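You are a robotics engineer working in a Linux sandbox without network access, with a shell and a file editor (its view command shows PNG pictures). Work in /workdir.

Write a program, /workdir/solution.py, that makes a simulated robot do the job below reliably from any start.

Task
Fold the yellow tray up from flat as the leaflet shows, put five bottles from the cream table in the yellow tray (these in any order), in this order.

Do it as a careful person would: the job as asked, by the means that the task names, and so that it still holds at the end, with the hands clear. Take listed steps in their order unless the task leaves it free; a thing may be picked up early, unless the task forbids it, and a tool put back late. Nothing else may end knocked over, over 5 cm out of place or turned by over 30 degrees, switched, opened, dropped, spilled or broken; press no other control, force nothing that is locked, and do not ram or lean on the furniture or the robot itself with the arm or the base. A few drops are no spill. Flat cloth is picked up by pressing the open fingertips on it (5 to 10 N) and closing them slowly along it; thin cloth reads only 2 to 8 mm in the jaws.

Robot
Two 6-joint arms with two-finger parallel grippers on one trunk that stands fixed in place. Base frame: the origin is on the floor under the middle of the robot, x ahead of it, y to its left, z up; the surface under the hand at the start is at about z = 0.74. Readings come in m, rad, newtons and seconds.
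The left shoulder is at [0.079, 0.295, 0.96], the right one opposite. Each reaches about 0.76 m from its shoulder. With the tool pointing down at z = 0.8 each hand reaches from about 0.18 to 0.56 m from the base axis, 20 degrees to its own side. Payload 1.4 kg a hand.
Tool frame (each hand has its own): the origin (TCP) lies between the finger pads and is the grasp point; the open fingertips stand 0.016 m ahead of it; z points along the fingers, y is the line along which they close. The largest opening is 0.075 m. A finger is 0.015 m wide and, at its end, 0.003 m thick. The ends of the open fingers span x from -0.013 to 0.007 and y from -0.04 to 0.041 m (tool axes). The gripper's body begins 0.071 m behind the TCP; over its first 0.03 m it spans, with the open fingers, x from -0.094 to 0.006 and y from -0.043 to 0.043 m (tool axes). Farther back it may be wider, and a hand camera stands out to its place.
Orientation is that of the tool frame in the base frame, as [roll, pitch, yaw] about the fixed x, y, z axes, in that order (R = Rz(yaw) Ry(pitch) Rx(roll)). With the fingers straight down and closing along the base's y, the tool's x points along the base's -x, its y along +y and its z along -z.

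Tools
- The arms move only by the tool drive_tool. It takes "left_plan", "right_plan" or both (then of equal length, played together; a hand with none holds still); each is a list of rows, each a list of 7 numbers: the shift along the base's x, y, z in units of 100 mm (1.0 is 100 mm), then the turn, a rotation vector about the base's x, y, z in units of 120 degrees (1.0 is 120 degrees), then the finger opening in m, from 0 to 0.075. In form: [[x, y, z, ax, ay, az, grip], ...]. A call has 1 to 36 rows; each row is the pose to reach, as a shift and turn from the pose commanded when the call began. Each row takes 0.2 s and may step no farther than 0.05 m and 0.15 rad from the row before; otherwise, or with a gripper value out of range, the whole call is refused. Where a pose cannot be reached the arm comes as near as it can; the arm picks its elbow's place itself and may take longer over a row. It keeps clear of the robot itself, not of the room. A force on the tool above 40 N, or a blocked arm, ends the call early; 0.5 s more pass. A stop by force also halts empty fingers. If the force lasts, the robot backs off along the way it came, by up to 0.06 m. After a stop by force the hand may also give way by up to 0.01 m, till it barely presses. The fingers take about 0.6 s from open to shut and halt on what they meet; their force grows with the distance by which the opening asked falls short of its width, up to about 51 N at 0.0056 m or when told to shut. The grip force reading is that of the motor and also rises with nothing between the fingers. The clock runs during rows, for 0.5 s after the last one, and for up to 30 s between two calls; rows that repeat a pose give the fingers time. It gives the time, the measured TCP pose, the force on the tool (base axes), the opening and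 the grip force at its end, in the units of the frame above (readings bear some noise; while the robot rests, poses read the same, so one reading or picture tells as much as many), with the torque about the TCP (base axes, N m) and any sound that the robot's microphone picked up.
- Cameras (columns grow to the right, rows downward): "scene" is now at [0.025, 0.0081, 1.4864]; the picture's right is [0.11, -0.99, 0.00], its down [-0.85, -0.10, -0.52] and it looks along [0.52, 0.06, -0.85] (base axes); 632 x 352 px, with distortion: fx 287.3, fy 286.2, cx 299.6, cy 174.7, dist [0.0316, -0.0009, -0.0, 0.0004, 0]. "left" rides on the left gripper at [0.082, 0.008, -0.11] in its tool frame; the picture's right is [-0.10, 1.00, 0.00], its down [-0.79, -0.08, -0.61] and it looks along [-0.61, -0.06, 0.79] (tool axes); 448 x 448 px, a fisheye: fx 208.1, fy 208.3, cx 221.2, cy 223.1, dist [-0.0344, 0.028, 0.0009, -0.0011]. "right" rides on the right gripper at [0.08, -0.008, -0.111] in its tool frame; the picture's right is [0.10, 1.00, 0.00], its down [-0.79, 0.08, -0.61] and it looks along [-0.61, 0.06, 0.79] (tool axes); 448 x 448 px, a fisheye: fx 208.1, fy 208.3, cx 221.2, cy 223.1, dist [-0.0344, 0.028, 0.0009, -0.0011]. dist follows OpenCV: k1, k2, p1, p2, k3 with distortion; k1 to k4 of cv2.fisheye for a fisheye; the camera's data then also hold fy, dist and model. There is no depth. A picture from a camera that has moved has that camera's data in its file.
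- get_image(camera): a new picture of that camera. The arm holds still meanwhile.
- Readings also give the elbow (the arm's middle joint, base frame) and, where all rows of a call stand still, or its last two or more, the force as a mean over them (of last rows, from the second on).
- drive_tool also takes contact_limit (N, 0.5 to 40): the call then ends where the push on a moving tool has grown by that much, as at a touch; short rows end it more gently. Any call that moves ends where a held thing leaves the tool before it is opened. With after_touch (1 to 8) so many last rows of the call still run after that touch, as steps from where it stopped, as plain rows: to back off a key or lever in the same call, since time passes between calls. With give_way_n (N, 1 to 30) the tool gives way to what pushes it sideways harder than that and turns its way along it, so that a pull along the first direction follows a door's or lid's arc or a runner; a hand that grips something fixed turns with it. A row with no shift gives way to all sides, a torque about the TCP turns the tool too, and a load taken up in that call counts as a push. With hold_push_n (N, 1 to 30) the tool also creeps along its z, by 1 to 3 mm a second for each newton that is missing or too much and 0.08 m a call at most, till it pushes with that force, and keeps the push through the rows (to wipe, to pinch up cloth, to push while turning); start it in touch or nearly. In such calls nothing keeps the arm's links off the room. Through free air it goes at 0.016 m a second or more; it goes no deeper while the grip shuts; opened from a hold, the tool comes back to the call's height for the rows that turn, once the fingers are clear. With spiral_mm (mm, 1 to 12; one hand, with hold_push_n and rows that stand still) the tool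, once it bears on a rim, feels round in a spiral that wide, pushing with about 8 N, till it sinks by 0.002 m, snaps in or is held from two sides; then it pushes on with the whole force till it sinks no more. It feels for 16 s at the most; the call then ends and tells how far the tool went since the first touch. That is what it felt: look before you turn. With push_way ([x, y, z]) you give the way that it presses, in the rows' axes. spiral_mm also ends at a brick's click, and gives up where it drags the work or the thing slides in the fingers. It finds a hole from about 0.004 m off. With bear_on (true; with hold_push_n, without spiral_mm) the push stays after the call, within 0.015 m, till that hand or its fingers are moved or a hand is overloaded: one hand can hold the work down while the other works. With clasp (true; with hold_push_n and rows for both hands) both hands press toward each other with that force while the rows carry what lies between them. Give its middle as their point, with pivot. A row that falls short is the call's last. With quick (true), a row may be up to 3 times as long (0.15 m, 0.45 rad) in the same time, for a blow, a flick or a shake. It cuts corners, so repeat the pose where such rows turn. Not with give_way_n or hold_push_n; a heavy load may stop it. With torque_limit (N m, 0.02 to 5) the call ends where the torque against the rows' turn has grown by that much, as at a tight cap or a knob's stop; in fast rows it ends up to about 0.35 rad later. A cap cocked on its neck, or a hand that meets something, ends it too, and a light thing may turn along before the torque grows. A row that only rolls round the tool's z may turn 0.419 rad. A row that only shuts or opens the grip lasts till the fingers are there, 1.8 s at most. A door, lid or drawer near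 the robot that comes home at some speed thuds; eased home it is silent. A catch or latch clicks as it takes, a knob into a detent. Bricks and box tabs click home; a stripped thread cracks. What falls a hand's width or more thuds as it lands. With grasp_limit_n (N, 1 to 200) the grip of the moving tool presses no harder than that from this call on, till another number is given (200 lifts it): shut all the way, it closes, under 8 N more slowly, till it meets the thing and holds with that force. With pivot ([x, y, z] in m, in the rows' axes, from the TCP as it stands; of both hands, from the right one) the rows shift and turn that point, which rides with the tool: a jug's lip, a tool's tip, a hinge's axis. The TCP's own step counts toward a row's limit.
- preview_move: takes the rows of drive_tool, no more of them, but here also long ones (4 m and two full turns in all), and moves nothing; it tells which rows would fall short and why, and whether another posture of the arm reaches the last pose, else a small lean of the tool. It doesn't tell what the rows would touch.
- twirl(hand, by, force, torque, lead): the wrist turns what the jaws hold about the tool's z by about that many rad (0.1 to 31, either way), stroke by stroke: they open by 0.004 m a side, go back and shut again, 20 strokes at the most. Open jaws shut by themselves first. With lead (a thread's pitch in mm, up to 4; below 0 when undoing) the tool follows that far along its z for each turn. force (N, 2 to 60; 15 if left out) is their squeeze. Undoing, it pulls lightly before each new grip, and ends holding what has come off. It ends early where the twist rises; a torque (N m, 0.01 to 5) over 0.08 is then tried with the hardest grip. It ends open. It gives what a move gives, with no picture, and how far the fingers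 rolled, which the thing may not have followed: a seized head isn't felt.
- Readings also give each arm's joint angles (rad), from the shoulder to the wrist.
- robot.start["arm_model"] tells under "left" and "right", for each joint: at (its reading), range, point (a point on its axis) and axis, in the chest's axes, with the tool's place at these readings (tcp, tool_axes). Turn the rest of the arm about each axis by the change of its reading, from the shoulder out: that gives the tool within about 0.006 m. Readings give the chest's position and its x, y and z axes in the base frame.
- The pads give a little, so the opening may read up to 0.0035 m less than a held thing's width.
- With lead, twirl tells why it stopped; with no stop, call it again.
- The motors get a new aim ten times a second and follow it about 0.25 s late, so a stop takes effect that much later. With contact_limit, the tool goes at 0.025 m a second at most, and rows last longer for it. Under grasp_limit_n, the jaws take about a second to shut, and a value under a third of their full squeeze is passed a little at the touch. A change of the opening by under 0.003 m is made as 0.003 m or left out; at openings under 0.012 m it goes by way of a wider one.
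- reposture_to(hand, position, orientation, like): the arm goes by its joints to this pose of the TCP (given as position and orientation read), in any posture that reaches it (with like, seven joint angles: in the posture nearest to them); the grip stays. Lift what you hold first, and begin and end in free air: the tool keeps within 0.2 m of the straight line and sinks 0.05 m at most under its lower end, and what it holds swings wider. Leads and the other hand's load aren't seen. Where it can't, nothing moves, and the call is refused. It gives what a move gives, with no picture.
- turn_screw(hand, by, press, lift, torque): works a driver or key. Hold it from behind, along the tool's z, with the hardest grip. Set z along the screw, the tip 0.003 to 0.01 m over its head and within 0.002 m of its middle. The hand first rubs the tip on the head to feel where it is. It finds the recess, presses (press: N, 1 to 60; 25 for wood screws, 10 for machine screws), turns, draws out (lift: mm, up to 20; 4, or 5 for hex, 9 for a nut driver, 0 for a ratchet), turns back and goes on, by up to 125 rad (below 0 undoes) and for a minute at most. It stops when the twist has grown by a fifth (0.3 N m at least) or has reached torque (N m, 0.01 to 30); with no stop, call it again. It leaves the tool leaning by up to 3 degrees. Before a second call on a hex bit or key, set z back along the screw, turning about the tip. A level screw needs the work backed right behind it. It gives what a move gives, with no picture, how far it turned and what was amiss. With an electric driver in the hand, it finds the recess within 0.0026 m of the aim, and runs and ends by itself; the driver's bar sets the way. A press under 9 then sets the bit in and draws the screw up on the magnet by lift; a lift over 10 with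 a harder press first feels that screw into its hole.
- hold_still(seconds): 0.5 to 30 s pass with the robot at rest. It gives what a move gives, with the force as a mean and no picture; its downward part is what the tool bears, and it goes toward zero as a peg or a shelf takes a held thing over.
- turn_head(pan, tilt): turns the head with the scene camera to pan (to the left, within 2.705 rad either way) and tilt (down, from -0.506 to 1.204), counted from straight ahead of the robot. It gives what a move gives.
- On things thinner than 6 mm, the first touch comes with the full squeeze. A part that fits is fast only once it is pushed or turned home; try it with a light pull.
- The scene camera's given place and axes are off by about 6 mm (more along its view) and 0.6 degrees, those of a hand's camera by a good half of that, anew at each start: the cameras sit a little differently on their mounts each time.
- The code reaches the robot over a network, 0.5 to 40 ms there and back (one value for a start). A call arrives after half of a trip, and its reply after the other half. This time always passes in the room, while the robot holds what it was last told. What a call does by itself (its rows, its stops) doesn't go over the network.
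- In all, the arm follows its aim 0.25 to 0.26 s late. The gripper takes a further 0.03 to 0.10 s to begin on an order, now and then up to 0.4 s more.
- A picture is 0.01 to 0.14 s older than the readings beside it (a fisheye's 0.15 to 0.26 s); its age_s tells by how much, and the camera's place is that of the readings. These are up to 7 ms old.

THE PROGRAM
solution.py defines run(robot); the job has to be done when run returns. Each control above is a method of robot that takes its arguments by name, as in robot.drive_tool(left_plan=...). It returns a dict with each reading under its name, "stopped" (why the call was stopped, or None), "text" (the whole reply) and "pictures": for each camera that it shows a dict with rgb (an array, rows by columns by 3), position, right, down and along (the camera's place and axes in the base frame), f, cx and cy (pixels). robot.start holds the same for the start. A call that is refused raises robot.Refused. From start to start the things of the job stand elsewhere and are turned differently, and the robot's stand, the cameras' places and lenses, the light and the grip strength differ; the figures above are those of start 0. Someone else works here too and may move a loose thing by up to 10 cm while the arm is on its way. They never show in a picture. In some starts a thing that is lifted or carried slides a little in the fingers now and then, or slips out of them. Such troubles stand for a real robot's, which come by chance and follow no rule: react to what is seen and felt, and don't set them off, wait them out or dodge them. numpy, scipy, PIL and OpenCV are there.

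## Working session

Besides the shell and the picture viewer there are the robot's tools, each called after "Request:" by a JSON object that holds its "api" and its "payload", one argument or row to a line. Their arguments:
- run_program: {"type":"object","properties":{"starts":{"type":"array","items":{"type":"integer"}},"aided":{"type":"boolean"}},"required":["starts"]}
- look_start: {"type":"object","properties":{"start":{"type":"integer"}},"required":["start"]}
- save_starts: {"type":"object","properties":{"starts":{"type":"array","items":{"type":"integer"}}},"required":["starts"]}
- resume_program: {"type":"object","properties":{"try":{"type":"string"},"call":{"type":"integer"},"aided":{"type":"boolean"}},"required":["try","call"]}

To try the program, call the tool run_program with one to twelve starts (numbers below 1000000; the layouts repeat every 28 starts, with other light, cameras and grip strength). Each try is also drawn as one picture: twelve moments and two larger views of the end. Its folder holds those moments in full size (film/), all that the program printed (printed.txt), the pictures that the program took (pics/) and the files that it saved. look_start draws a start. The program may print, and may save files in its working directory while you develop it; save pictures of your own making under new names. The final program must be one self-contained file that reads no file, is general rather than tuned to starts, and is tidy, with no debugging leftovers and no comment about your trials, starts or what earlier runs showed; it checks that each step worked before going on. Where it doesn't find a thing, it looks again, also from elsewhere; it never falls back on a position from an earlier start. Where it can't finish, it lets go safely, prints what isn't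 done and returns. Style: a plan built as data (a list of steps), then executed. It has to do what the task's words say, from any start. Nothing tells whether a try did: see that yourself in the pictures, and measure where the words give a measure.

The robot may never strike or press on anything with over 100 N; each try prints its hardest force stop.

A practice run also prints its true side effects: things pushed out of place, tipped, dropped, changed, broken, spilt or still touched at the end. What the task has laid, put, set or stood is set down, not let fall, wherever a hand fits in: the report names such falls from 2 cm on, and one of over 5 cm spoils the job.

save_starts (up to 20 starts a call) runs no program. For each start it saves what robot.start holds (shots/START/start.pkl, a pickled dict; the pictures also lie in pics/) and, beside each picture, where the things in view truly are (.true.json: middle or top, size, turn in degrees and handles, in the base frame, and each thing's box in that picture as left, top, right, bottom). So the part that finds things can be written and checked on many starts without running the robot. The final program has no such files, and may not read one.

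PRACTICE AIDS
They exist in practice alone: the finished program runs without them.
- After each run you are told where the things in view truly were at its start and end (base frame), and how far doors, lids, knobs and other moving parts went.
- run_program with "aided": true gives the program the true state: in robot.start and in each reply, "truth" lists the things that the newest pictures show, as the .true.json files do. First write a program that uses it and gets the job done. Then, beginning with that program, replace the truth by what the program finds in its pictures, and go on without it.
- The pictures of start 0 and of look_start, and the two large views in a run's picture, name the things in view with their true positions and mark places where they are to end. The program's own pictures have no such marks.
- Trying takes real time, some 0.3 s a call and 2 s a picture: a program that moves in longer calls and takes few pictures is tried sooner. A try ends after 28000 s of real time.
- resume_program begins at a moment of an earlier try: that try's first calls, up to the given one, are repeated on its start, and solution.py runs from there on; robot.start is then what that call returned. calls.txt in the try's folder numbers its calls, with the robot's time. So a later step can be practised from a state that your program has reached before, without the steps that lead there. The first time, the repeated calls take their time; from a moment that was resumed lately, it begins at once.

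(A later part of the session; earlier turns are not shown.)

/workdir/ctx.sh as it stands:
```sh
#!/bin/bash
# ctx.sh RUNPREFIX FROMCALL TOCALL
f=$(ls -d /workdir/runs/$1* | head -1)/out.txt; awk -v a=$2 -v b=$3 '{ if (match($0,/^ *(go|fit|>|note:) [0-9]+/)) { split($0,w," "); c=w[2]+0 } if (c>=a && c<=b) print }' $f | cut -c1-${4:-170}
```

```bash
cd /workdir; ls; wc -l src/*.py; ./ctx.sh 098_start121 318 380 200
```

```text
__pycache__
ctx.sh
dev
dryall.sh
mk.sh
mk2.sh
mk3.sh
old
out.sh
outs.sh
pics
res.sh
runs
shots
solution.py
src
src_081
src_091
src_094
src_095
src_098
start0
sum.sh
tmp
    78 src/a_math.py
    94 src/b_kin.py
    98 src/c_cam.py
   185 src/d_rig.py
   147 src/e_tray.py
   181 src/f_sight.py
   172 src/g_room.py
   373 src/h_moves.py
   235 src/i_job.py
   541 src/j_steps.py
    39 src/k_plan.py
  2143 total
  fit 318 OK [[99, 73]] moved [-0.4  0.7] -0.5  | 
   go 319 lag [-3.7  1.  -2.8] f [-0.1  0.1 -1. ] w 0.0373 
   go 320 lag [-2.4  0.2 -2.3] f [-0.6  0.2  1.5] w 0.0518 
CHECKPOINT 17 call 320
## 18 put bottle 5 in the tray t=777.9
 > 320 right carry {'hold': [12.736, 42.0, 0.0, 0.068], 'goal': ([0.037, -0.196, 0.0], 'S', 0.025), 'heading': 0.0} m8 [ 0.663 -0.167] 
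   go 324 lag [-0.3  1.7 -0.4] f [ 0.7 -0.  -0.7] w 0.0675 
   go 325 lag [-2.   1.7 -3.9] f [-0.8 -0.5  1.2] w 0.0373 
   go 326 lag [0.8 0.  0.1] f [0.7 0.2 0.2] w 0.0367 
   go 327 lag [18.9  6.6 23.4] f [ 2.7  0.4 -9.2] w 0.0367 
   go 328 lag [-2.2 -1.5 -0.9] f [ 0.6  0.3 -0.7] w 0.0526 
 > 328 right carry {'hold': [11.4, 15.0, 0.0, 0.068], 'goal': ([0.027, -0.064, 0.003], 'S', 0.075), 'heading': -20} m5 [ 0.483 -0.217] 
!! TROUBLE 18 call 330 the bottle is no longer there | w+=90 e++=90 e+-=90 w-=90 e-+=90 e--=90 o+=90 t+=90 i+=90 o-=90 t-=90 i-=90 | w+=89 w-=91 e++=90 e-+=90 o+=89 t+=91 i+=88 e+-=90 e--=90 o-=89 t-=
  fit 334 OK [[112, 93], [116, 98], [117, 96]] moved [ 4.1 -2.3] 0.6  | 
  bottles [[0.52, -0.22], [0.47, -0.02], [0.44, -0.08], [0.45, 0.05]]
  loaded [[-2.0, 0.0], [-28.0, -64.0], [-25.0, 64.0], [27.0, 64.0]]
## 18 put bottle 5 in the tray t=809.7
 > 334 right carry {'hold': [10.224, 15.0, 0.0, 0.068], 'goal': ([0.027, -0.064, 0.003], 'S', 0.075), 'heading': 0.0} m7 [ 0.517 -0.215] 
   go 337 lag [-0.4  0.7  0.5] f [ 0.2 -0.1 -0.5] w 0.067 
   go 338 lag [-1.   0.5 -1.5] f [-0.1 -0.2  0.8] w 0.0374 
   go 339 lag [-0.8  0.4 -1.9] f [0.1 0.  1. ] w 0.0374 
  fit 340 OK [[88, 59]] moved [-4.2  0.7] 0.4  | 
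   go 341 lag [-1.9 -0.7 -1.3] f [ 0.1  0.  -1.6] w 0.0374 
   go 342 lag [-0.8 -1.8 -2.5] f [-0.2  0.2  1. ] w 0.0518 
CHECKPOINT 18 call 342
## 19 take the hands clear and check the result t=831.3
  fit 346 OK [[112, 77], [116, 87], [117, 87]] moved [ 4.1 -1. ] -0.5  | 
  bottles [[0.47, -0.02], [0.5, -0.09], [0.44, -0.08], [0.45, 0.05], [0.53, -0.02]]
  loaded [[-2.0, 1.0], [31.0, -67.0], [-28.0, -64.0], [-25.0, 64.0]]
!! TROUBLE 19 call 346 a bottle is not in its place | w+=90 e++=90 e+-=90 w-=90 e-+=90 e--=90 o+=90 t+=90 i+=90 o-=90 t-=90 i-=90 | w+=89 w-=91 e++=90 e-+=90 o+=89 t+=91 i+=88 e+-=90 e--=90 o-=89 t-=9
  fit 349 OK [[112, 76], [116, 88], [117, 85]] moved [ 0.4 -0.2] -0.1  | 
  bottles [[0.47, -0.02], [0.5, -0.09], [0.44, -0.08], [0.45, 0.05]]
  loaded [[-2.0, 1.0], [31.0, -67.0], [-28.0, -64.0], [-25.0, 64.0]]
## 18 put bottle 5 in the tray t=836.4
  fit 352 OK [[112, 76], [116, 89], [117, 87]] moved [0.1 0. ] -0.0  | 
  bottles [[0.47, -0.02], [0.5, -0.09], [0.44, -0.08], [0.45, 0.05]]
  loaded [[-2.0, 1.0], [31.0, -66.0], [-28.0, -64.0], [-25.0, 64.0]]
!! TROUBLE 18 call 355 the left hand cannot reach that far | w+=90 e++=90 e+-=90 w-=90 e-+=90 e--=90 o+=90 t+=90 i+=90 o-=90 t-=90 i-=90 | w+=89 w-=91 e++=90 e-+=90 o+=89 t+=91 i+=88 e+-=90 e--=90 o-=
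  fit 358 OK [[112, 78], [116, 88], [117, 88]] moved [ 0. -0.] -0.0  | 
  bottles [[0.47, -0.02], [0.5, -0.09], [0.44, -0.08], [0.45, 0.05]]
  loaded [[-2.0, 1.0], [31.0, -66.0], [-28.0, -64.0], [-25.0, 64.0]]
## 18 put bottle 5 in the tray t=836.4
  fit 361 OK [[112, 77], [116, 88], [117, 88]] moved [-0.  0.] 0.0  | 
  bottles [[0.47, -0.02], [0.5, -0.09], [0.44, -0.08], [0.45, 0.05]]
  loaded [[-2.0, 1.0], [31.0, -67.0], [-28.0, -64.0], [-25.0, 64.0]]
!! TROUBLE 18 call 364 the left hand cannot reach that far | w+=90 e++=90 e+-=90 w-=90 e-+=90 e--=90 o+=90 t+=90 i+=90 o-=90 t-=90 i-=90 | w+=89 w-=91 e++=90 e-+=90 o+=89 t+=91 i+=88 e+-=90 e--=90 o-=
  fit 367 OK [[112, 77], [116, 88], [117, 87]] moved [ 0.  -0.1] -0.0  | 
  bottles [[0.47, -0.02], [0.5, -0.09], [0.44, -0.08], [0.45, 0.05]]
  loaded [[-2.0, 1.0], [31.0, -66.0], [-28.0, -64.0], [-25.0, 64.0]]
## 18 put bottle 5 in the tray t=836.4
  fit 370 OK [[112, 75], [116, 87], [117, 88]] moved [-0.   0.1] 0.0  | 
  bottles [[0.47, -0.02], [0.5, -0.09], [0.44, -0.08], [0.45, 0.05], [0.53, -0.02]]
  loaded [[-2.0, 0.0], [31.0, -66.0], [-28.0, -64.0], [-25.0, 64.0]]
!! TROUBLE 18 call 373 the left hand cannot reach that far | w+=90 e++=90 e+-=90 w-=90 e-+=90 e--=90 o+=90 t+=90 i+=90 o-=90 t-=90 i-=90 | w+=89 w-=91 e++=90 e-+=90 o+=89 t+=91 i+=88 e+-=90 e--=90 o-=
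GAVE UP
cpu 122 s
```

```bash
cd /workdir; cat src/j_steps.py src/k_plan.py
```

```text
# ---------------------------------------------------------------- the steps of the job

SPOTS = [(-.027, .064), (-.027, -.064), (0, 0), (.027, .064), (.027, -.064)]
SPARE_SPOTS = list(itertools.product((-.036, 0, .036), (-.07, -.035, 0, .035, .07)))


def swept(works=(), trays=()):
    """The low spheres (x, y, z, radius) of some works and of the tray at some places, where no bottle may stand."""
    spheres = [np.c_[work.spheres.reshape(-1, 3), np.tile(BULK, len(work.spheres))] for work in works]
    for tray in trays:
        spheres += [np.insert(tray.rim(), 3, .008, 1), np.insert(tray.at(np.outer([-.05, 0, .05], Y)), 3, .06, 1)]
    spheres = np.concatenate(spheres)
    return spheres[spheres[:, 2] - spheres[:, 3] < TABLE + HEIGHT + .012]


def clearance(bottle, zone):
    return (bottle.distance(zone[:, :3]) - zone[:, 3]).min(initial=1)


class Job(Hands):
    """The work on the tray and the bottles. Each step looks at what it has done, and raises Trouble if that fell short."""

    def __init__(self, robot):
        super().__init__(robot)
        self.hold, self.stage = None, None      # the work by which a hand holds the tray, and for what stage
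        self.zone = np.zeros((0, 4))            # what the folding is expected to sweep

    # ---- taking stock

    def survey(self):
        """Find the blank, learn the arms' errors from views of it, and map the table."""
        if self.surveyed:
            return
        self.tray = self.find_blank()
        self.go_home()
        before = self.tray = self.find_blank()
        self.calibrate()
        after = self.find_blank()
        if np.linalg.norm(after.centre - before.centre) > .006 or abs(after.yaw - before.yaw) > 2:
            raise Trouble('the blank was moved')
        cameras, centre = [self.rig.picture(name) for name in ('scene', *SIDES)], self.tray.centre
        if not self.fit(cameras):
            raise Trouble('the cameras disagree about the blank')
        for camera in cameras:
            camera.p = camera.p + centre - self.tray.centre
        self.tray.centre = centre
        self.rig.scene = cameras[0].p, cameras[0].R
        self.room.find_edges(cameras, self.tray)
        self.room.find_bottles(cameras, self.tray)
        self.room.find_leaflet(cameras[0], self.tray)
        self.surveyed = True

    def find_blank(self):
        camera, blank = self.rig.picture('scene'), self.tray.folded({})
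        locate(blank, camera, range(-88, 90, 4))
        track(blank, [camera])
        self.room = Room(blank)
        return blank

    def inspect(self):
        """With both hands out of the way, find the tray, its shape and the bottles anew."""
        self.let_go()
        cameras = [self.rig.picture(name) for name in ('scene', *SIDES)]
        places = [(camera.p, camera.R) for camera in cameras]
        if not self.fit(cameras, self.unsure):
            for camera, place in zip(cameras, places):
                camera.p, camera.R = place
            locate(self.tray, cameras[0], self.tray.yaw + np.arange(-60, 61, 4))
            if not self.fit(cameras, self.unsure):
                raise Trouble('the tray was not made out')
        self.count_bottles(cameras)

    def recover(self):
        """After a mishap, an end that is rolled in but not latched may have sprung open."""
        self.unsure |= {('outer', e) for e in (1, -1) if self.tray.angles['top', e] > CURLED} - self.locked
        self.inspect()

    def in_tray(self, bottle):
        return len(self.locked) == len(HINGES) and (abs(self.tray.local(bottle.middle)[:2]) < [HALF_WIDTH, HALF_LENGTH]).all()

    def count_bottles(self, cameras):
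        """Tell the bottles that still stand where they were put in the tray from the others; some may be hidden by now."""
        self.room.find_bottles(cameras, self.tray)
        found = {bottle: bottle.seen_from(self.tray) for bottle in self.room.bottles}
        stayed = {bottle: own for bottle, own in found.items() if own.standing and self.in_tray(bottle)
                  and any(put.distance(own.middle) < .005 for put in self.loaded)}
        hidden = [put for put in self.loaded if all(own.distance(put.middle) > .01 for own in found.values())]
        self.room.bottles = [bottle for bottle in found if bottle not in stayed]
        self.loaded = [*stayed.values(), *hidden[:max(BOTTLES - len(found), 0)]]

    def search(self):
        """Look for bottles from above the tray too."""
        self.inspect()
        cameras = [self.rig.picture(name) for name in ('scene', *SIDES)]
        for side, arm in self.arms.items():
            ahead = bearing(self.tray.centre - arm.chain.points[0])
            self.travel(side, Way(self.tray.centre - swing(X, ahead, Y) * .02 + UP * .13, aimed(ahead, 5), OPEN))
            cameras.append(self.rig.picture(side))
            self.go_home()
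        self.fit(cameras)
        self.count_bottles(cameras)

    def let_go(self):
        """Open each hand, draw it back along its fingers and take it home; one that is hindered tries again after the other."""
        for side in sorted(SIDES, key=lambda side: bool(self.hold) and side == self.hold.side) * 2:
            arm = self.arms[side]
            with contextlib.suppress(Trouble):
                if self.free(side, arm.spheres()[None])[0] < .01 and arm.point()[2] < TABLE + .075:
                    here = Way(arm.point(), arm.pose()[1], arm.grip)
                    self.rig.move(side, let_off(here, min(max(arm.width + .02, .03), OPEN)), .015, grasp_limit_n=200)
                self.rest(side)
        if self.tray.angles['wall', -1] > 60 and not self.locked:
            self.tray.angles['wall', -1] = springback(100)
            self.unsure.discard(('wall', -1))
        self.hold = self.stage = None
        self.go_home()

    # ---- preparing a move

    def begin(self, choice):
        """Choose how to do a move, go to its start and look from there."""
        other = [self.arms[OTHER[choice.side]].spheres()]
        work = self.choose(choice, other, firm=self.room.bottles)
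        if work.margin < -.004 or any(clearance(bottle, swept([work])) < -.002 for bottle in self.room.bottles):
            zone = swept([self.choose(choice, other)], [self.tray])
            self.inspect()
            self.make_room(zone)
            raise Trouble(f'the {work.side} hand had no room to {work.script.__name__.replace("_", " ")}')
        self.approach(work)
        return work

    def approach(self, work):
        if not self.hold:
            self.rest(OTHER[work.side], work.spheres)
        self.travel(work.side, self.tray.place(work.phases(self.tray)['near'])[0])
        self.look(work.side)

    def play(self, work, *phases, step=.012, **options):
        ways = work.phases(self.tray)
        self.go(work.side, sum((ways[phase] for phase in phases), []), step, **options)

    def steady(self, stage):
        """Have the hand that does not work in this stage hold the near wall, with the tray where the other can work."""
        if self.stage == stage:
            return
        e = 1 if stage == -1 else -1
        stations, grip, ahead = None, None, work_ahead(self.tray.angles, stage)
        if self.hold and self.hold.side == HAND_AT[e]:
            hold = Choice(self.hold.side, clamp, self.tray.angles, **self.hold.setting)
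            stations, grip, _ = self.placing(self.tray, hold, ahead, self.room.bottles)
        if grip and grip.margin > .002:
            self.slide(grip, stations)
        else:
            if self.hold:
                self.inspect()
            hold = ways_to_clamp(self.tray.angles, e)
            if self.choose(hold).margin < .003:
                self.fetch(ways_to_clamp(self.tray.angles, -e), [hold, *ahead])
                self.inspect()
            self.fetch(hold, ahead)
        self.stage = stage

    def fetch(self, hold, ahead):
        """Take hold of the near wall and slide the tray to where the work ahead can be done."""
        def plan(firm):
            stations, grip, works = self.placing(self.tray, hold, ahead, firm)
            if grip is None or grip.margin < -.004:
                raise Trouble('no place was found to work on the tray')
            return (grip, stations), swept([grip, *works], stations)

        grip, stations = self.cleared(plan)
        self.take_hold(grip)
        self.slide(grip, stations)

    def slide(self, grip, stations):
        """Slide the tray along some stations, and once more if the pictures show it off the last."""
        arm, goal = self.arms[grip.side], stations[-1]
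        for _ in range(2):
            here = stations[0]
            if length(goal.centre - here.centre) < .006 and abs(goal.yaw - here.yaw) < 3:
                return
            held = arm.aim().but(p=here.local(arm.aim().p), R=here.T.T @ arm.aim().R, force=NO_FORCE)
            ways = [station.place([held.but(UP * .003)])[0] for station in stations]
            self.rest(OTHER[grip.side], [arm.spheres_at(way) for way in ways])
            self.rig.move(grip.side, [ways[0].but(rows=2), *ways[1:], ways[-1].but(-UP * .003, rows=2),
                                      ways[-1].but(-UP * .003, force=-10 * UP, rows=3)], .012, .06)
            self.tray = goal.folded(self.tray.angles)
            if not self.fit([self.picture('scene'), self.picture(OTHER[grip.side])]):
                raise Trouble('the tray did not follow the hand')
            stations = [self.tray, goal]

    def take_hold(self, work):
        self.approach(work)
        self.play(work, 'near', 'straddle')
        self.play(work, 'pinch', grasp_limit_n=200)
        if not .001 < self.arms[work.side].width < .005:
            raise Trouble('the near wall is not between the fingers')
        self.rig.move(work.side, [self.arms[work.side].aim().but(force=-12 * UP, rows=2)])
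        self.hold = work

    # ---- folding

    def crease_near_wall(self):
        """Pin the blank where it lies with one hand and crease the near wall with the other."""
        shape = self.tray.angles
        if shape['wall', -1] >= CREASED:
            return

        def plan(firm):
            plans = []
            for e in (1, -1):
                works = [self.choose(choice, firm=firm) for choice in ways_to_crease(shape, -1, e)]
                other = np.concatenate([work.spheres[::3] for work in works])
                works.append(self.choose(ways_to_pin({**shape, ('wall', -1): 80}, -1, e), other, firm=firm))
                plans.append((min(work.merit for work in works) + .003 * (shape['ear', -1, e] > 11), e, works))
            _, e, works = max(plans, key=lambda plan: plan[0])
            return (e, works[-1]), swept(works, [self.tray])

        if not len(self.zone):
            self.forecast()
        e, work = self.cleared(plan)
        self.approach(work)
        self.play(work, 'near', 'press')
        self.hold = work
        self.crease(-1, e)
        self.inspect()

    def crease_far_wall(self):
        if self.tray.angles['wall', 1] < CREASED:
            self.steady('wall')
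            self.crease(1, 1)

    def crease(self, s, e):
        """Raise an ear off the table and swing its wall up by it, until the wall stays up far enough to be clamped."""
        wall, ear = ('wall', s), ('ear', s, e)
        for _ in range(9):
            shape = self.tray.angles
            if shape[wall] >= CREASED:
                return
            if shape[ear] < 11 and shape[wall] < 14:
                work = self.begin(ways_to_flick(shape, s, e))
                self.land(work.side, work.phases(self.tray)['land'][0])
                self.play(work, 'lift', step=.02)
            else:
                work = self.begin(ways_to_stroke(shape, s, e))
                phases = work.phases(self.tray)
                self.go(work.side, phases['near'] + phases['scoop'] + phases['pinch'], .008, grasp_limit_n=200)
                if not .001 < self.arms[work.side].width < .006:
                    raise Trouble('the ear is not between the fingers')
                self.go(work.side, phases['swing'])
                self.rig.wait(20 if 55 < work.setting['top'] < 85 else 2)
                self.go(work.side, phases['leave'])
            self.look(work.side, [wall, ear])
        raise Trouble('the wall does not stay up')

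    def stand_far_wall(self):
        """Bend the far wall as far beyond the upright as it goes, and give its crease time to set."""
        wall, ear = ('wall', 1), ('ear', 1, 1)
        for _ in range(2):
            if self.tray.angles[wall] >= UPRIGHT[wall] - 3 or self.tray.angles[ear] > TURNED_IN:
                return
            self.steady('wall')
            work = self.begin(ways_to_overfold(self.tray.angles, 1))
            self.play(work, 'near', 'straddle')
            self.play(work, 'pinch')
            if not .001 < self.arms[work.side].width < .009:
                raise Trouble('the far wall is not between the fingers')
            phases = work.phases(self.tray, depth=np.clip(self.where(work.side)[2], .009, .03))
            self.go(work.side, phases['swing'])
            self.rig.wait(30)
            self.go(work.side, phases['leave'])
            self.look(work.side, [wall, ear])
        if self.tray.angles[wall] < STANDING:
            raise Trouble('the far wall does not stand')

    def turn_ear_in(self, s, e):
        ear = 'ear', s, e
        if self.tray.angles[ear] > TURNED_IN:
            return
        self.steady(e)
        work = self.begin(ways_to_fold_ear(self.tray.angles, s, e))
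        phases = work.phases(self.tray)
        self.go(work.side, phases['near'] + phases['sweep'])
        self.go(work.side, phases['pinch'] + phases['leave'])
        self.look(work.side, [ear])
        if self.tray.angles[ear] <= TURNED_IN:
            raise Trouble('the ear sprang back')

    def lift_flap(self, e):
        if self.tray.angles['outer', e] + self.tray.angles['top', e] > LIFTED:
            return
        self.steady(e)
        work = self.begin(ways_at_flap(raise_flap, self.tray.angles, e))
        self.play(work, 'near', 'wait')
        held = self.arms[self.hold.side].aim()
        eased = held.but(force=NO_FORCE)
        self.rig.move(self.hold.side, [eased.but(rows=2), eased.but(UP * .028, rows=4)])
        self.play(work, 'slip')
        self.rig.move(self.hold.side, [eased.but(rows=4), held.but(rows=3)])
        self.play(work, 'bend', 'leave')
        self.look(work.side, [('outer', e)])
        if self.tray.angles['outer', e] <= LIFTED:
            raise Trouble('the end flap stayed down')

    def close_end(self, e):
        """Roll the flap over the ears and click its tabs into the floor."""
        if ('inner', e) in self.locked:
            return
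        self.steady(e)
        self.rig.clicked = False
        try:
            for _ in range(3):
                self.snap(self.begin(ways_at_flap(latch, self.tray.angles, e)) if self.tray.rolled(e) else self.roll(e))
                if self.is_ajar(e):
                    self.press_down(e)
                    self.is_ajar(e)
                if self.rig.clicked:
                    return
            raise Trouble('the tabs did not click home')
        finally:
            if self.rig.clicked:
                held = {hinge for hinge in HINGES if hinge[0] == 'wall' or hinge[-1] == e}
                self.tray.angles.update({**dict.fromkeys(held, 90), **end_shape(e, 90, 82, 97)})
                self.locked, self.unsure = self.locked | held, self.unsure - held

    def is_ajar(self, e):
        """Whether an end has neither clicked nor, as the cameras show it, sprung open."""
        if self.rig.clicked:
            return False
        self.look(HAND_AT[e], [('outer', e)])
        return self.tray.rolled(e)

    def level_end(self, e):
        """Press a latched end down, so that its tabs sit deep in their slots."""
        if self.tray.angles['top', e] < 90:
            if self.hold:
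                self.inspect()
            self.press_down(e)
            self.tray.angles.update(end_shape(e, 90, 90, 90))

    def roll(self, e):
        """Roll a flap in, and give the work that follows, for which the hand is then in place."""
        shape = self.tray.angles
        work = self.begin(ways_at_flap(roll_again if shape['top', e] + shape['inner', e] > 85 else roll_end, shape, e))
        phases = work.phases(self.tray)
        self.go(work.side, phases['near'] + phases['behind'])
        self.push(work.side, phases['push'], 16)
        work.script = latch
        return work

    def snap(self, work):
        """Work the tabs into their slots. The squeeze also shows just where the end is."""
        side, flat = work.side, 0
        self.play(work, 'straddle')
        for _ in range(4):
            self.play(work, 'squeeze', grasp_limit_n=200)
            width = self.arms[side].width
            if not .006 < width < .02:
                raise Trouble('the end is not between the fingers')
            self.tray.centre = self.tray.at(Y * (self.where(side) - work.phases(self.tray)['squeeze'][0].p))
            phases, flat = work.phases(self.tray, width=width), flat + (width < .0105)
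            self.go(side, phases['drag'], pressing=True)
            if self.rig.clicked or flat == 2:
                break
        self.go(side, phases['leave'])

    def press_down(self, e):
        work = self.begin(ways_to_press(self.tray.angles, e))
        self.play(work, 'near', 'above')
        phases = work.phases(self.tray)
        miss = Y * (phases['above'][0].p - self.where(work.side))
        self.go(work.side, [way.but(miss) for way in phases['press']], pressing=True)
        self.go(work.side, phases['leave'])

    # ---- bottles

    def forecast(self):
        """Reckon what the later stages will sweep, so that a bottle is seldom set aside twice."""
        tray, zones = self.tray.folded({('wall', -1): 45}), []
        for stage, e in (('wall', -1), (1, -1), (-1, 1)):
            hold, ahead = ways_to_clamp(tray.angles, e), work_ahead(tray.angles, stage)
            if self.margins(hold, tray).max() < .003:
                hold, ahead = ways_to_clamp(tray.angles, -e), [hold, *ahead]
            stations, grip, works = self.placing(tray, hold, ahead)
            zones.append(swept([grip, *works] if grip else [], stations))
            tray = stations[-1].folded(UPRIGHT if stage == 'wall' else {('ear', s, stage): 90 for s in (1, -1)})
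        self.zone = np.concatenate(zones)

    def cleared(self, plan):
        """Make a plan and clear the zone that it sweeps; where a bottle cannot be moved, plan anew round it."""
        firm = []
        while True:
            result, zone = plan(firm)
            stuck = self.make_room(zone, firm)
            if not stuck:
                return result
            firm += stuck

    def make_room(self, zone, firm=()):
        """Set aside the bottles that stand in a zone, and give those for which no way was found."""
        for _ in range(BOTTLES + 2):
            blocking = [bottle for bottle in self.room.bottles if bottle not in firm and clearance(bottle, zone) < .006]
            plan = self.plan_aside(blocking, zone)
            if not plan:
                break
            self.move_bottle(*plan)
        self.go_home()
        return blocking

    def parking(self, bottle, zone, rim=.035):
        """A few good places to stand a bottle outside a zone (tray frame), with their costs."""
        room = self.room
        feet = Map([room.near + rim, room.right + .04], [.68, room.left - .07], TABLE, .02).points.reshape(-1, 3)
        middles, others = feet + UP * HEIGHT / 2, [other for other in room.bottles if other is not bottle]
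        around = np.min([room.gaps(middles, .06), self.tray.distances(middles).min(-1) - .055,
                         *(other.distance(middles) - .045 for other in others)], 0)
        reach = np.min([length((feet - arm.chain.points[0])[:, :2]) for arm in self.arms.values()], 0)
        feet, reach = (column[(around > 0) & (reach < .6)] for column in (feet, reach))
        now, later = (A([clearance(Bottle(foot), spheres) for foot in feet]) for spheres in (zone, self.zone))
        costs = (.5 * np.maximum(.018 - now, 0) + 1. * (now < .008) + .08 * np.maximum(.025 - later, 0)
                 + .01 * length(feet - bottle.foot) + .015 * abs(reach - .42))
        places = {}
        while len(places) < 4 and len(costs) and costs.min() < 1:
            foot = feet[np.argmin(costs)]
            places[Bottle(foot).seen_from(self.tray)] = costs.min()
            costs[length(feet - foot) < .05] = 1
        return places

    def beds(self, bottle, zone):
        """Ways to lay a bottle down outside a zone, well off the table's edge; best are those from which it can be stood up."""
        def righted(bed):
            holds = {(*hold, 0, .068): 0 for hold in RIGHTING}
            return any(self.choose(Choice(side, take, self.tray.angles, HINGES, bottle=bed, hold=holds), **self.around(side, bottle)).margin > 0
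                       for side in SIDES)

        beds = {Bottle(place.foot + UP * RADIUS - axis * HEIGHT / 2, axis): cost for place, cost in self.parking(bottle, zone, .08).items()
                for axis in (swing(X, heading, Y) for heading in range(0, 360, 24))}
        good = list(filter(righted, beds))
        return {bed: cost + .006 * (bed not in good) + .004 * min((length(bed.axis - other.axis) for other in good), default=0)
                for bed, cost in beds.items()}

    def spots(self, bottle):
        """The free places in the tray; the near ones are filled first."""
        others = [other.seen_from(self.tray) for other in self.bottles() if other is not bottle]
        for table in (SPOTS, SPARE_SPOTS):
            free = [(v, u) for v, u in table if all(other.distance(A([v, u, .03])) > RADIUS + .005 for other in others)]
            if free:
                return {Bottle([v, u, CARD]): .11 * (v - min(free)[0]) for v, u in free}
        return {}

    def around(self, side, bottle):
        """What a hand has to keep clear of while it moves a bottle."""
        return dict(others=[self.arms[OTHER[side]].spheres_at(ALOFT[OTHER[side]])], loose=(),
                    firm=[other for other in self.bottles() if other is not bottle])

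    def plan_carry(self, bottles, places, headings):
        """A good way to take one of some bottles to one of its places, and that bottle."""
        reaches = [(length((bottle.foot - arm.chain.points[0])[:2]), side, bottle) for bottle in bottles for side, arm in self.arms.items()]
        plans, places = [], functools.cache(places)
        for _, side, bottle in sorted((row for row in reaches if row[0] < .72), key=lambda row: row[0]):
            own, around, goals = bottle.seen_from(self.tray), self.around(side, bottle), {}
            takes = [self.choose(choice, **around) for choice in ways_to_take(side, self.tray.angles, own, self.tray.local(self.arms[side].chain.points[0]))]
            holds = {work.setting['hold']: work.cost for work in takes if work.margin > -.004}
            if not holds or not places(bottle):
                continue
            for place, cost in places(bottle).items():
                line = np.linspace(bottle.middle, self.tray.at(place.middle), 30)
                rise = (.1 if any(other.distance(line).min() < RADIUS + .008 for other in around['firm'])
                        else .075 if self.tray.distances(line).min() < .042 else .025)
                goals[place, rise] = cost + .02 * rise
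            choice = Choice(side, carry, self.tray.angles, HINGES, bottle=own, hold=holds, goal=goals, heading=about_at(0, headings, 1e-5))
            plans.append((self.choose(choice, **around), bottle))
            if plans[-1][0].merit > min(ENOUGH - .003 - choice.costs.min(), .003) and plans[-1][0].margin > .004:
                break
        return max((plan for plan in plans if plan[0].margin > -.004), key=lambda plan: plan[0].merit, default=None)

    def plan_aside(self, bottles, zone):
        """Plan to set a bottle down outside a zone. A lying one is stood up, or else laid where that can be done."""
        standing, lying = ([bottle for bottle in bottles if bottle.standing == upright] for upright in (True, False))
        return (self.plan_carry(standing, functools.partial(self.parking, zone=zone), (-45, 0, 45))
                or self.plan_carry(lying, functools.partial(self.parking, zone=zone), range(-150, 151, 30))
                or self.plan_carry(lying, functools.partial(self.beds, zone=zone), (0,)))

    def plan_loading(self, bottles):
        """Plan to stand a bottle in the tray, or where that cannot be done in one go, to set it down elsewhere first."""
        return (self.plan_carry([bottle for bottle in bottles if bottle.standing], self.spots, (-20, 0, 20))
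                or self.plan_aside(bottles, A([[*bottle.middle, .04] for bottle in bottles])))

    def move_bottle(self, work, bottle):
        side, arm, (target, rise) = work.side, self.arms[work.side], work.setting['goal']
        self.rest(OTHER[side], work.spheres)
        arm.error = np.zeros(3)
        self.travel(side, self.tray.place(work.phases(self.tray)['near'])[0])
        if refine(bottle, [self.rig.picture(side)], self.tray, (.016, .004)) < .45:
            raise Trouble('the bottle is no longer there')
        ways = work.phases(self.tray, bottle=bottle.seen_from(self.tray))
        self.go(side, ways['near'] + ways['down'])
        self.go(side, ways['shut'], grasp_limit_n=25)
        if not .032 < arm.width < .041:
            raise Trouble('the bottle is not between the fingers')
        inside, below = self.in_tray(target.placed(self.tray)), min(self.where(side, ways['shut'][0].tool)[2] - ways['shut'][0].p[2], 0)
        try:
            self.go(side, ways['carry'], .02, carrying=True)
            if inside:
                bottle.foot = self.tray.at(target.foot) + UP * rise
                self.look(side)
            self.go(side, [way.but(UP * below) for way in ways['lower']], .01, carrying=True)
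        except Trouble:
            if arm.width > .033:
                here = Way(self.where(side), self.tray.T.T @ arm.pose()[1], arm.grip)
                self.go(side, [here.but(p=[*here.p[:2], ways['back'][0].p[2] - TIP[2]]), *ways['back']])
            raise
        self.go(side, [way.but(UP * below) for way in ways['leave']], grasp_limit_n=200)
        self.room.bottles.remove(bottle)
        if inside:
            self.loaded.append(target)
        else:
            self.room.bottles.append(target.placed(self.tray))

    def load(self, count):
        """Have this many bottles stand in the tray. One that has fallen into it is seen to first."""
        if self.hold:
            self.inspect()
        self.zone = self.zone[:0]
        for _ in range(6):
            if not self.room.bottles and len(self.loaded) < count:
                self.search()
            if len(self.loaded) >= count:
                return
            plan = self.plan_loading(list(filter(self.in_tray, self.room.bottles))) or self.plan_loading(self.room.bottles)
            if not plan:
                break
            self.move_bottle(*plan)
        raise Trouble('no way was found to move a bottle' if self.room.bottles else 'no more bottles were found')

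    def check(self):
        self.inspect()
        if len(self.loaded) < BOTTLES:
            raise Trouble('a bottle is not in its place')


# ---------------------------------------------------------------- the plan

WALLS, ENDS = {1: 'far', -1: 'near'}, {1: 'left', -1: 'right'}
PLAN = [
    ('survey the table', Job.survey, ()),
    ('crease the near wall', Job.crease_near_wall, ()),
    ('crease the far wall', Job.crease_far_wall, ()),
    ('stand the far wall up', Job.stand_far_wall, ()),
    *((f'turn in the {WALLS[s]} {ENDS[e]} ear', Job.turn_ear_in, (s, e)) for e in (1, -1) for s in (1, -1)),
    *((f'lift the {ENDS[e]} flap', Job.lift_flap, (e,)) for e in (-1, 1)),
    ('roll the left end in and latch it', Job.close_end, (1,)),
    ('press the left end level', Job.level_end, (1,)),
    ('roll the right end in and latch it', Job.close_end, (-1,)),
    ('press the right end level', Job.level_end, (-1,)),
    *((f'put bottle {count} in the tray', Job.load, (count,)) for count in range(1, BOTTLES + 1)),
    ('take the hands clear and check the result', Job.check, ()),
]
TRIES = 4           # of each step


def run(robot):
    """Go through the plan. After a mishap, take stock and go through it again; steps that are done are passed over."""
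    job, mishaps = Job(robot), [0] * len(PLAN)
    while max(mishaps) < TRIES:
        index = 0
        try:
            if job.surveyed:
                job.recover()
            for index, (_, step, arguments) in enumerate(PLAN):
                step(job, *arguments)
            return
        except (Trouble, robot.Refused) as trouble:
            print(f'{PLAN[index][0]}: {trouble}')
            mishaps[index] += 1
    with contextlib.suppress(Trouble, robot.Refused):
        job.let_go()
    print('Not done:', '; '.join(name for name, *_ in PLAN[index:]))
```

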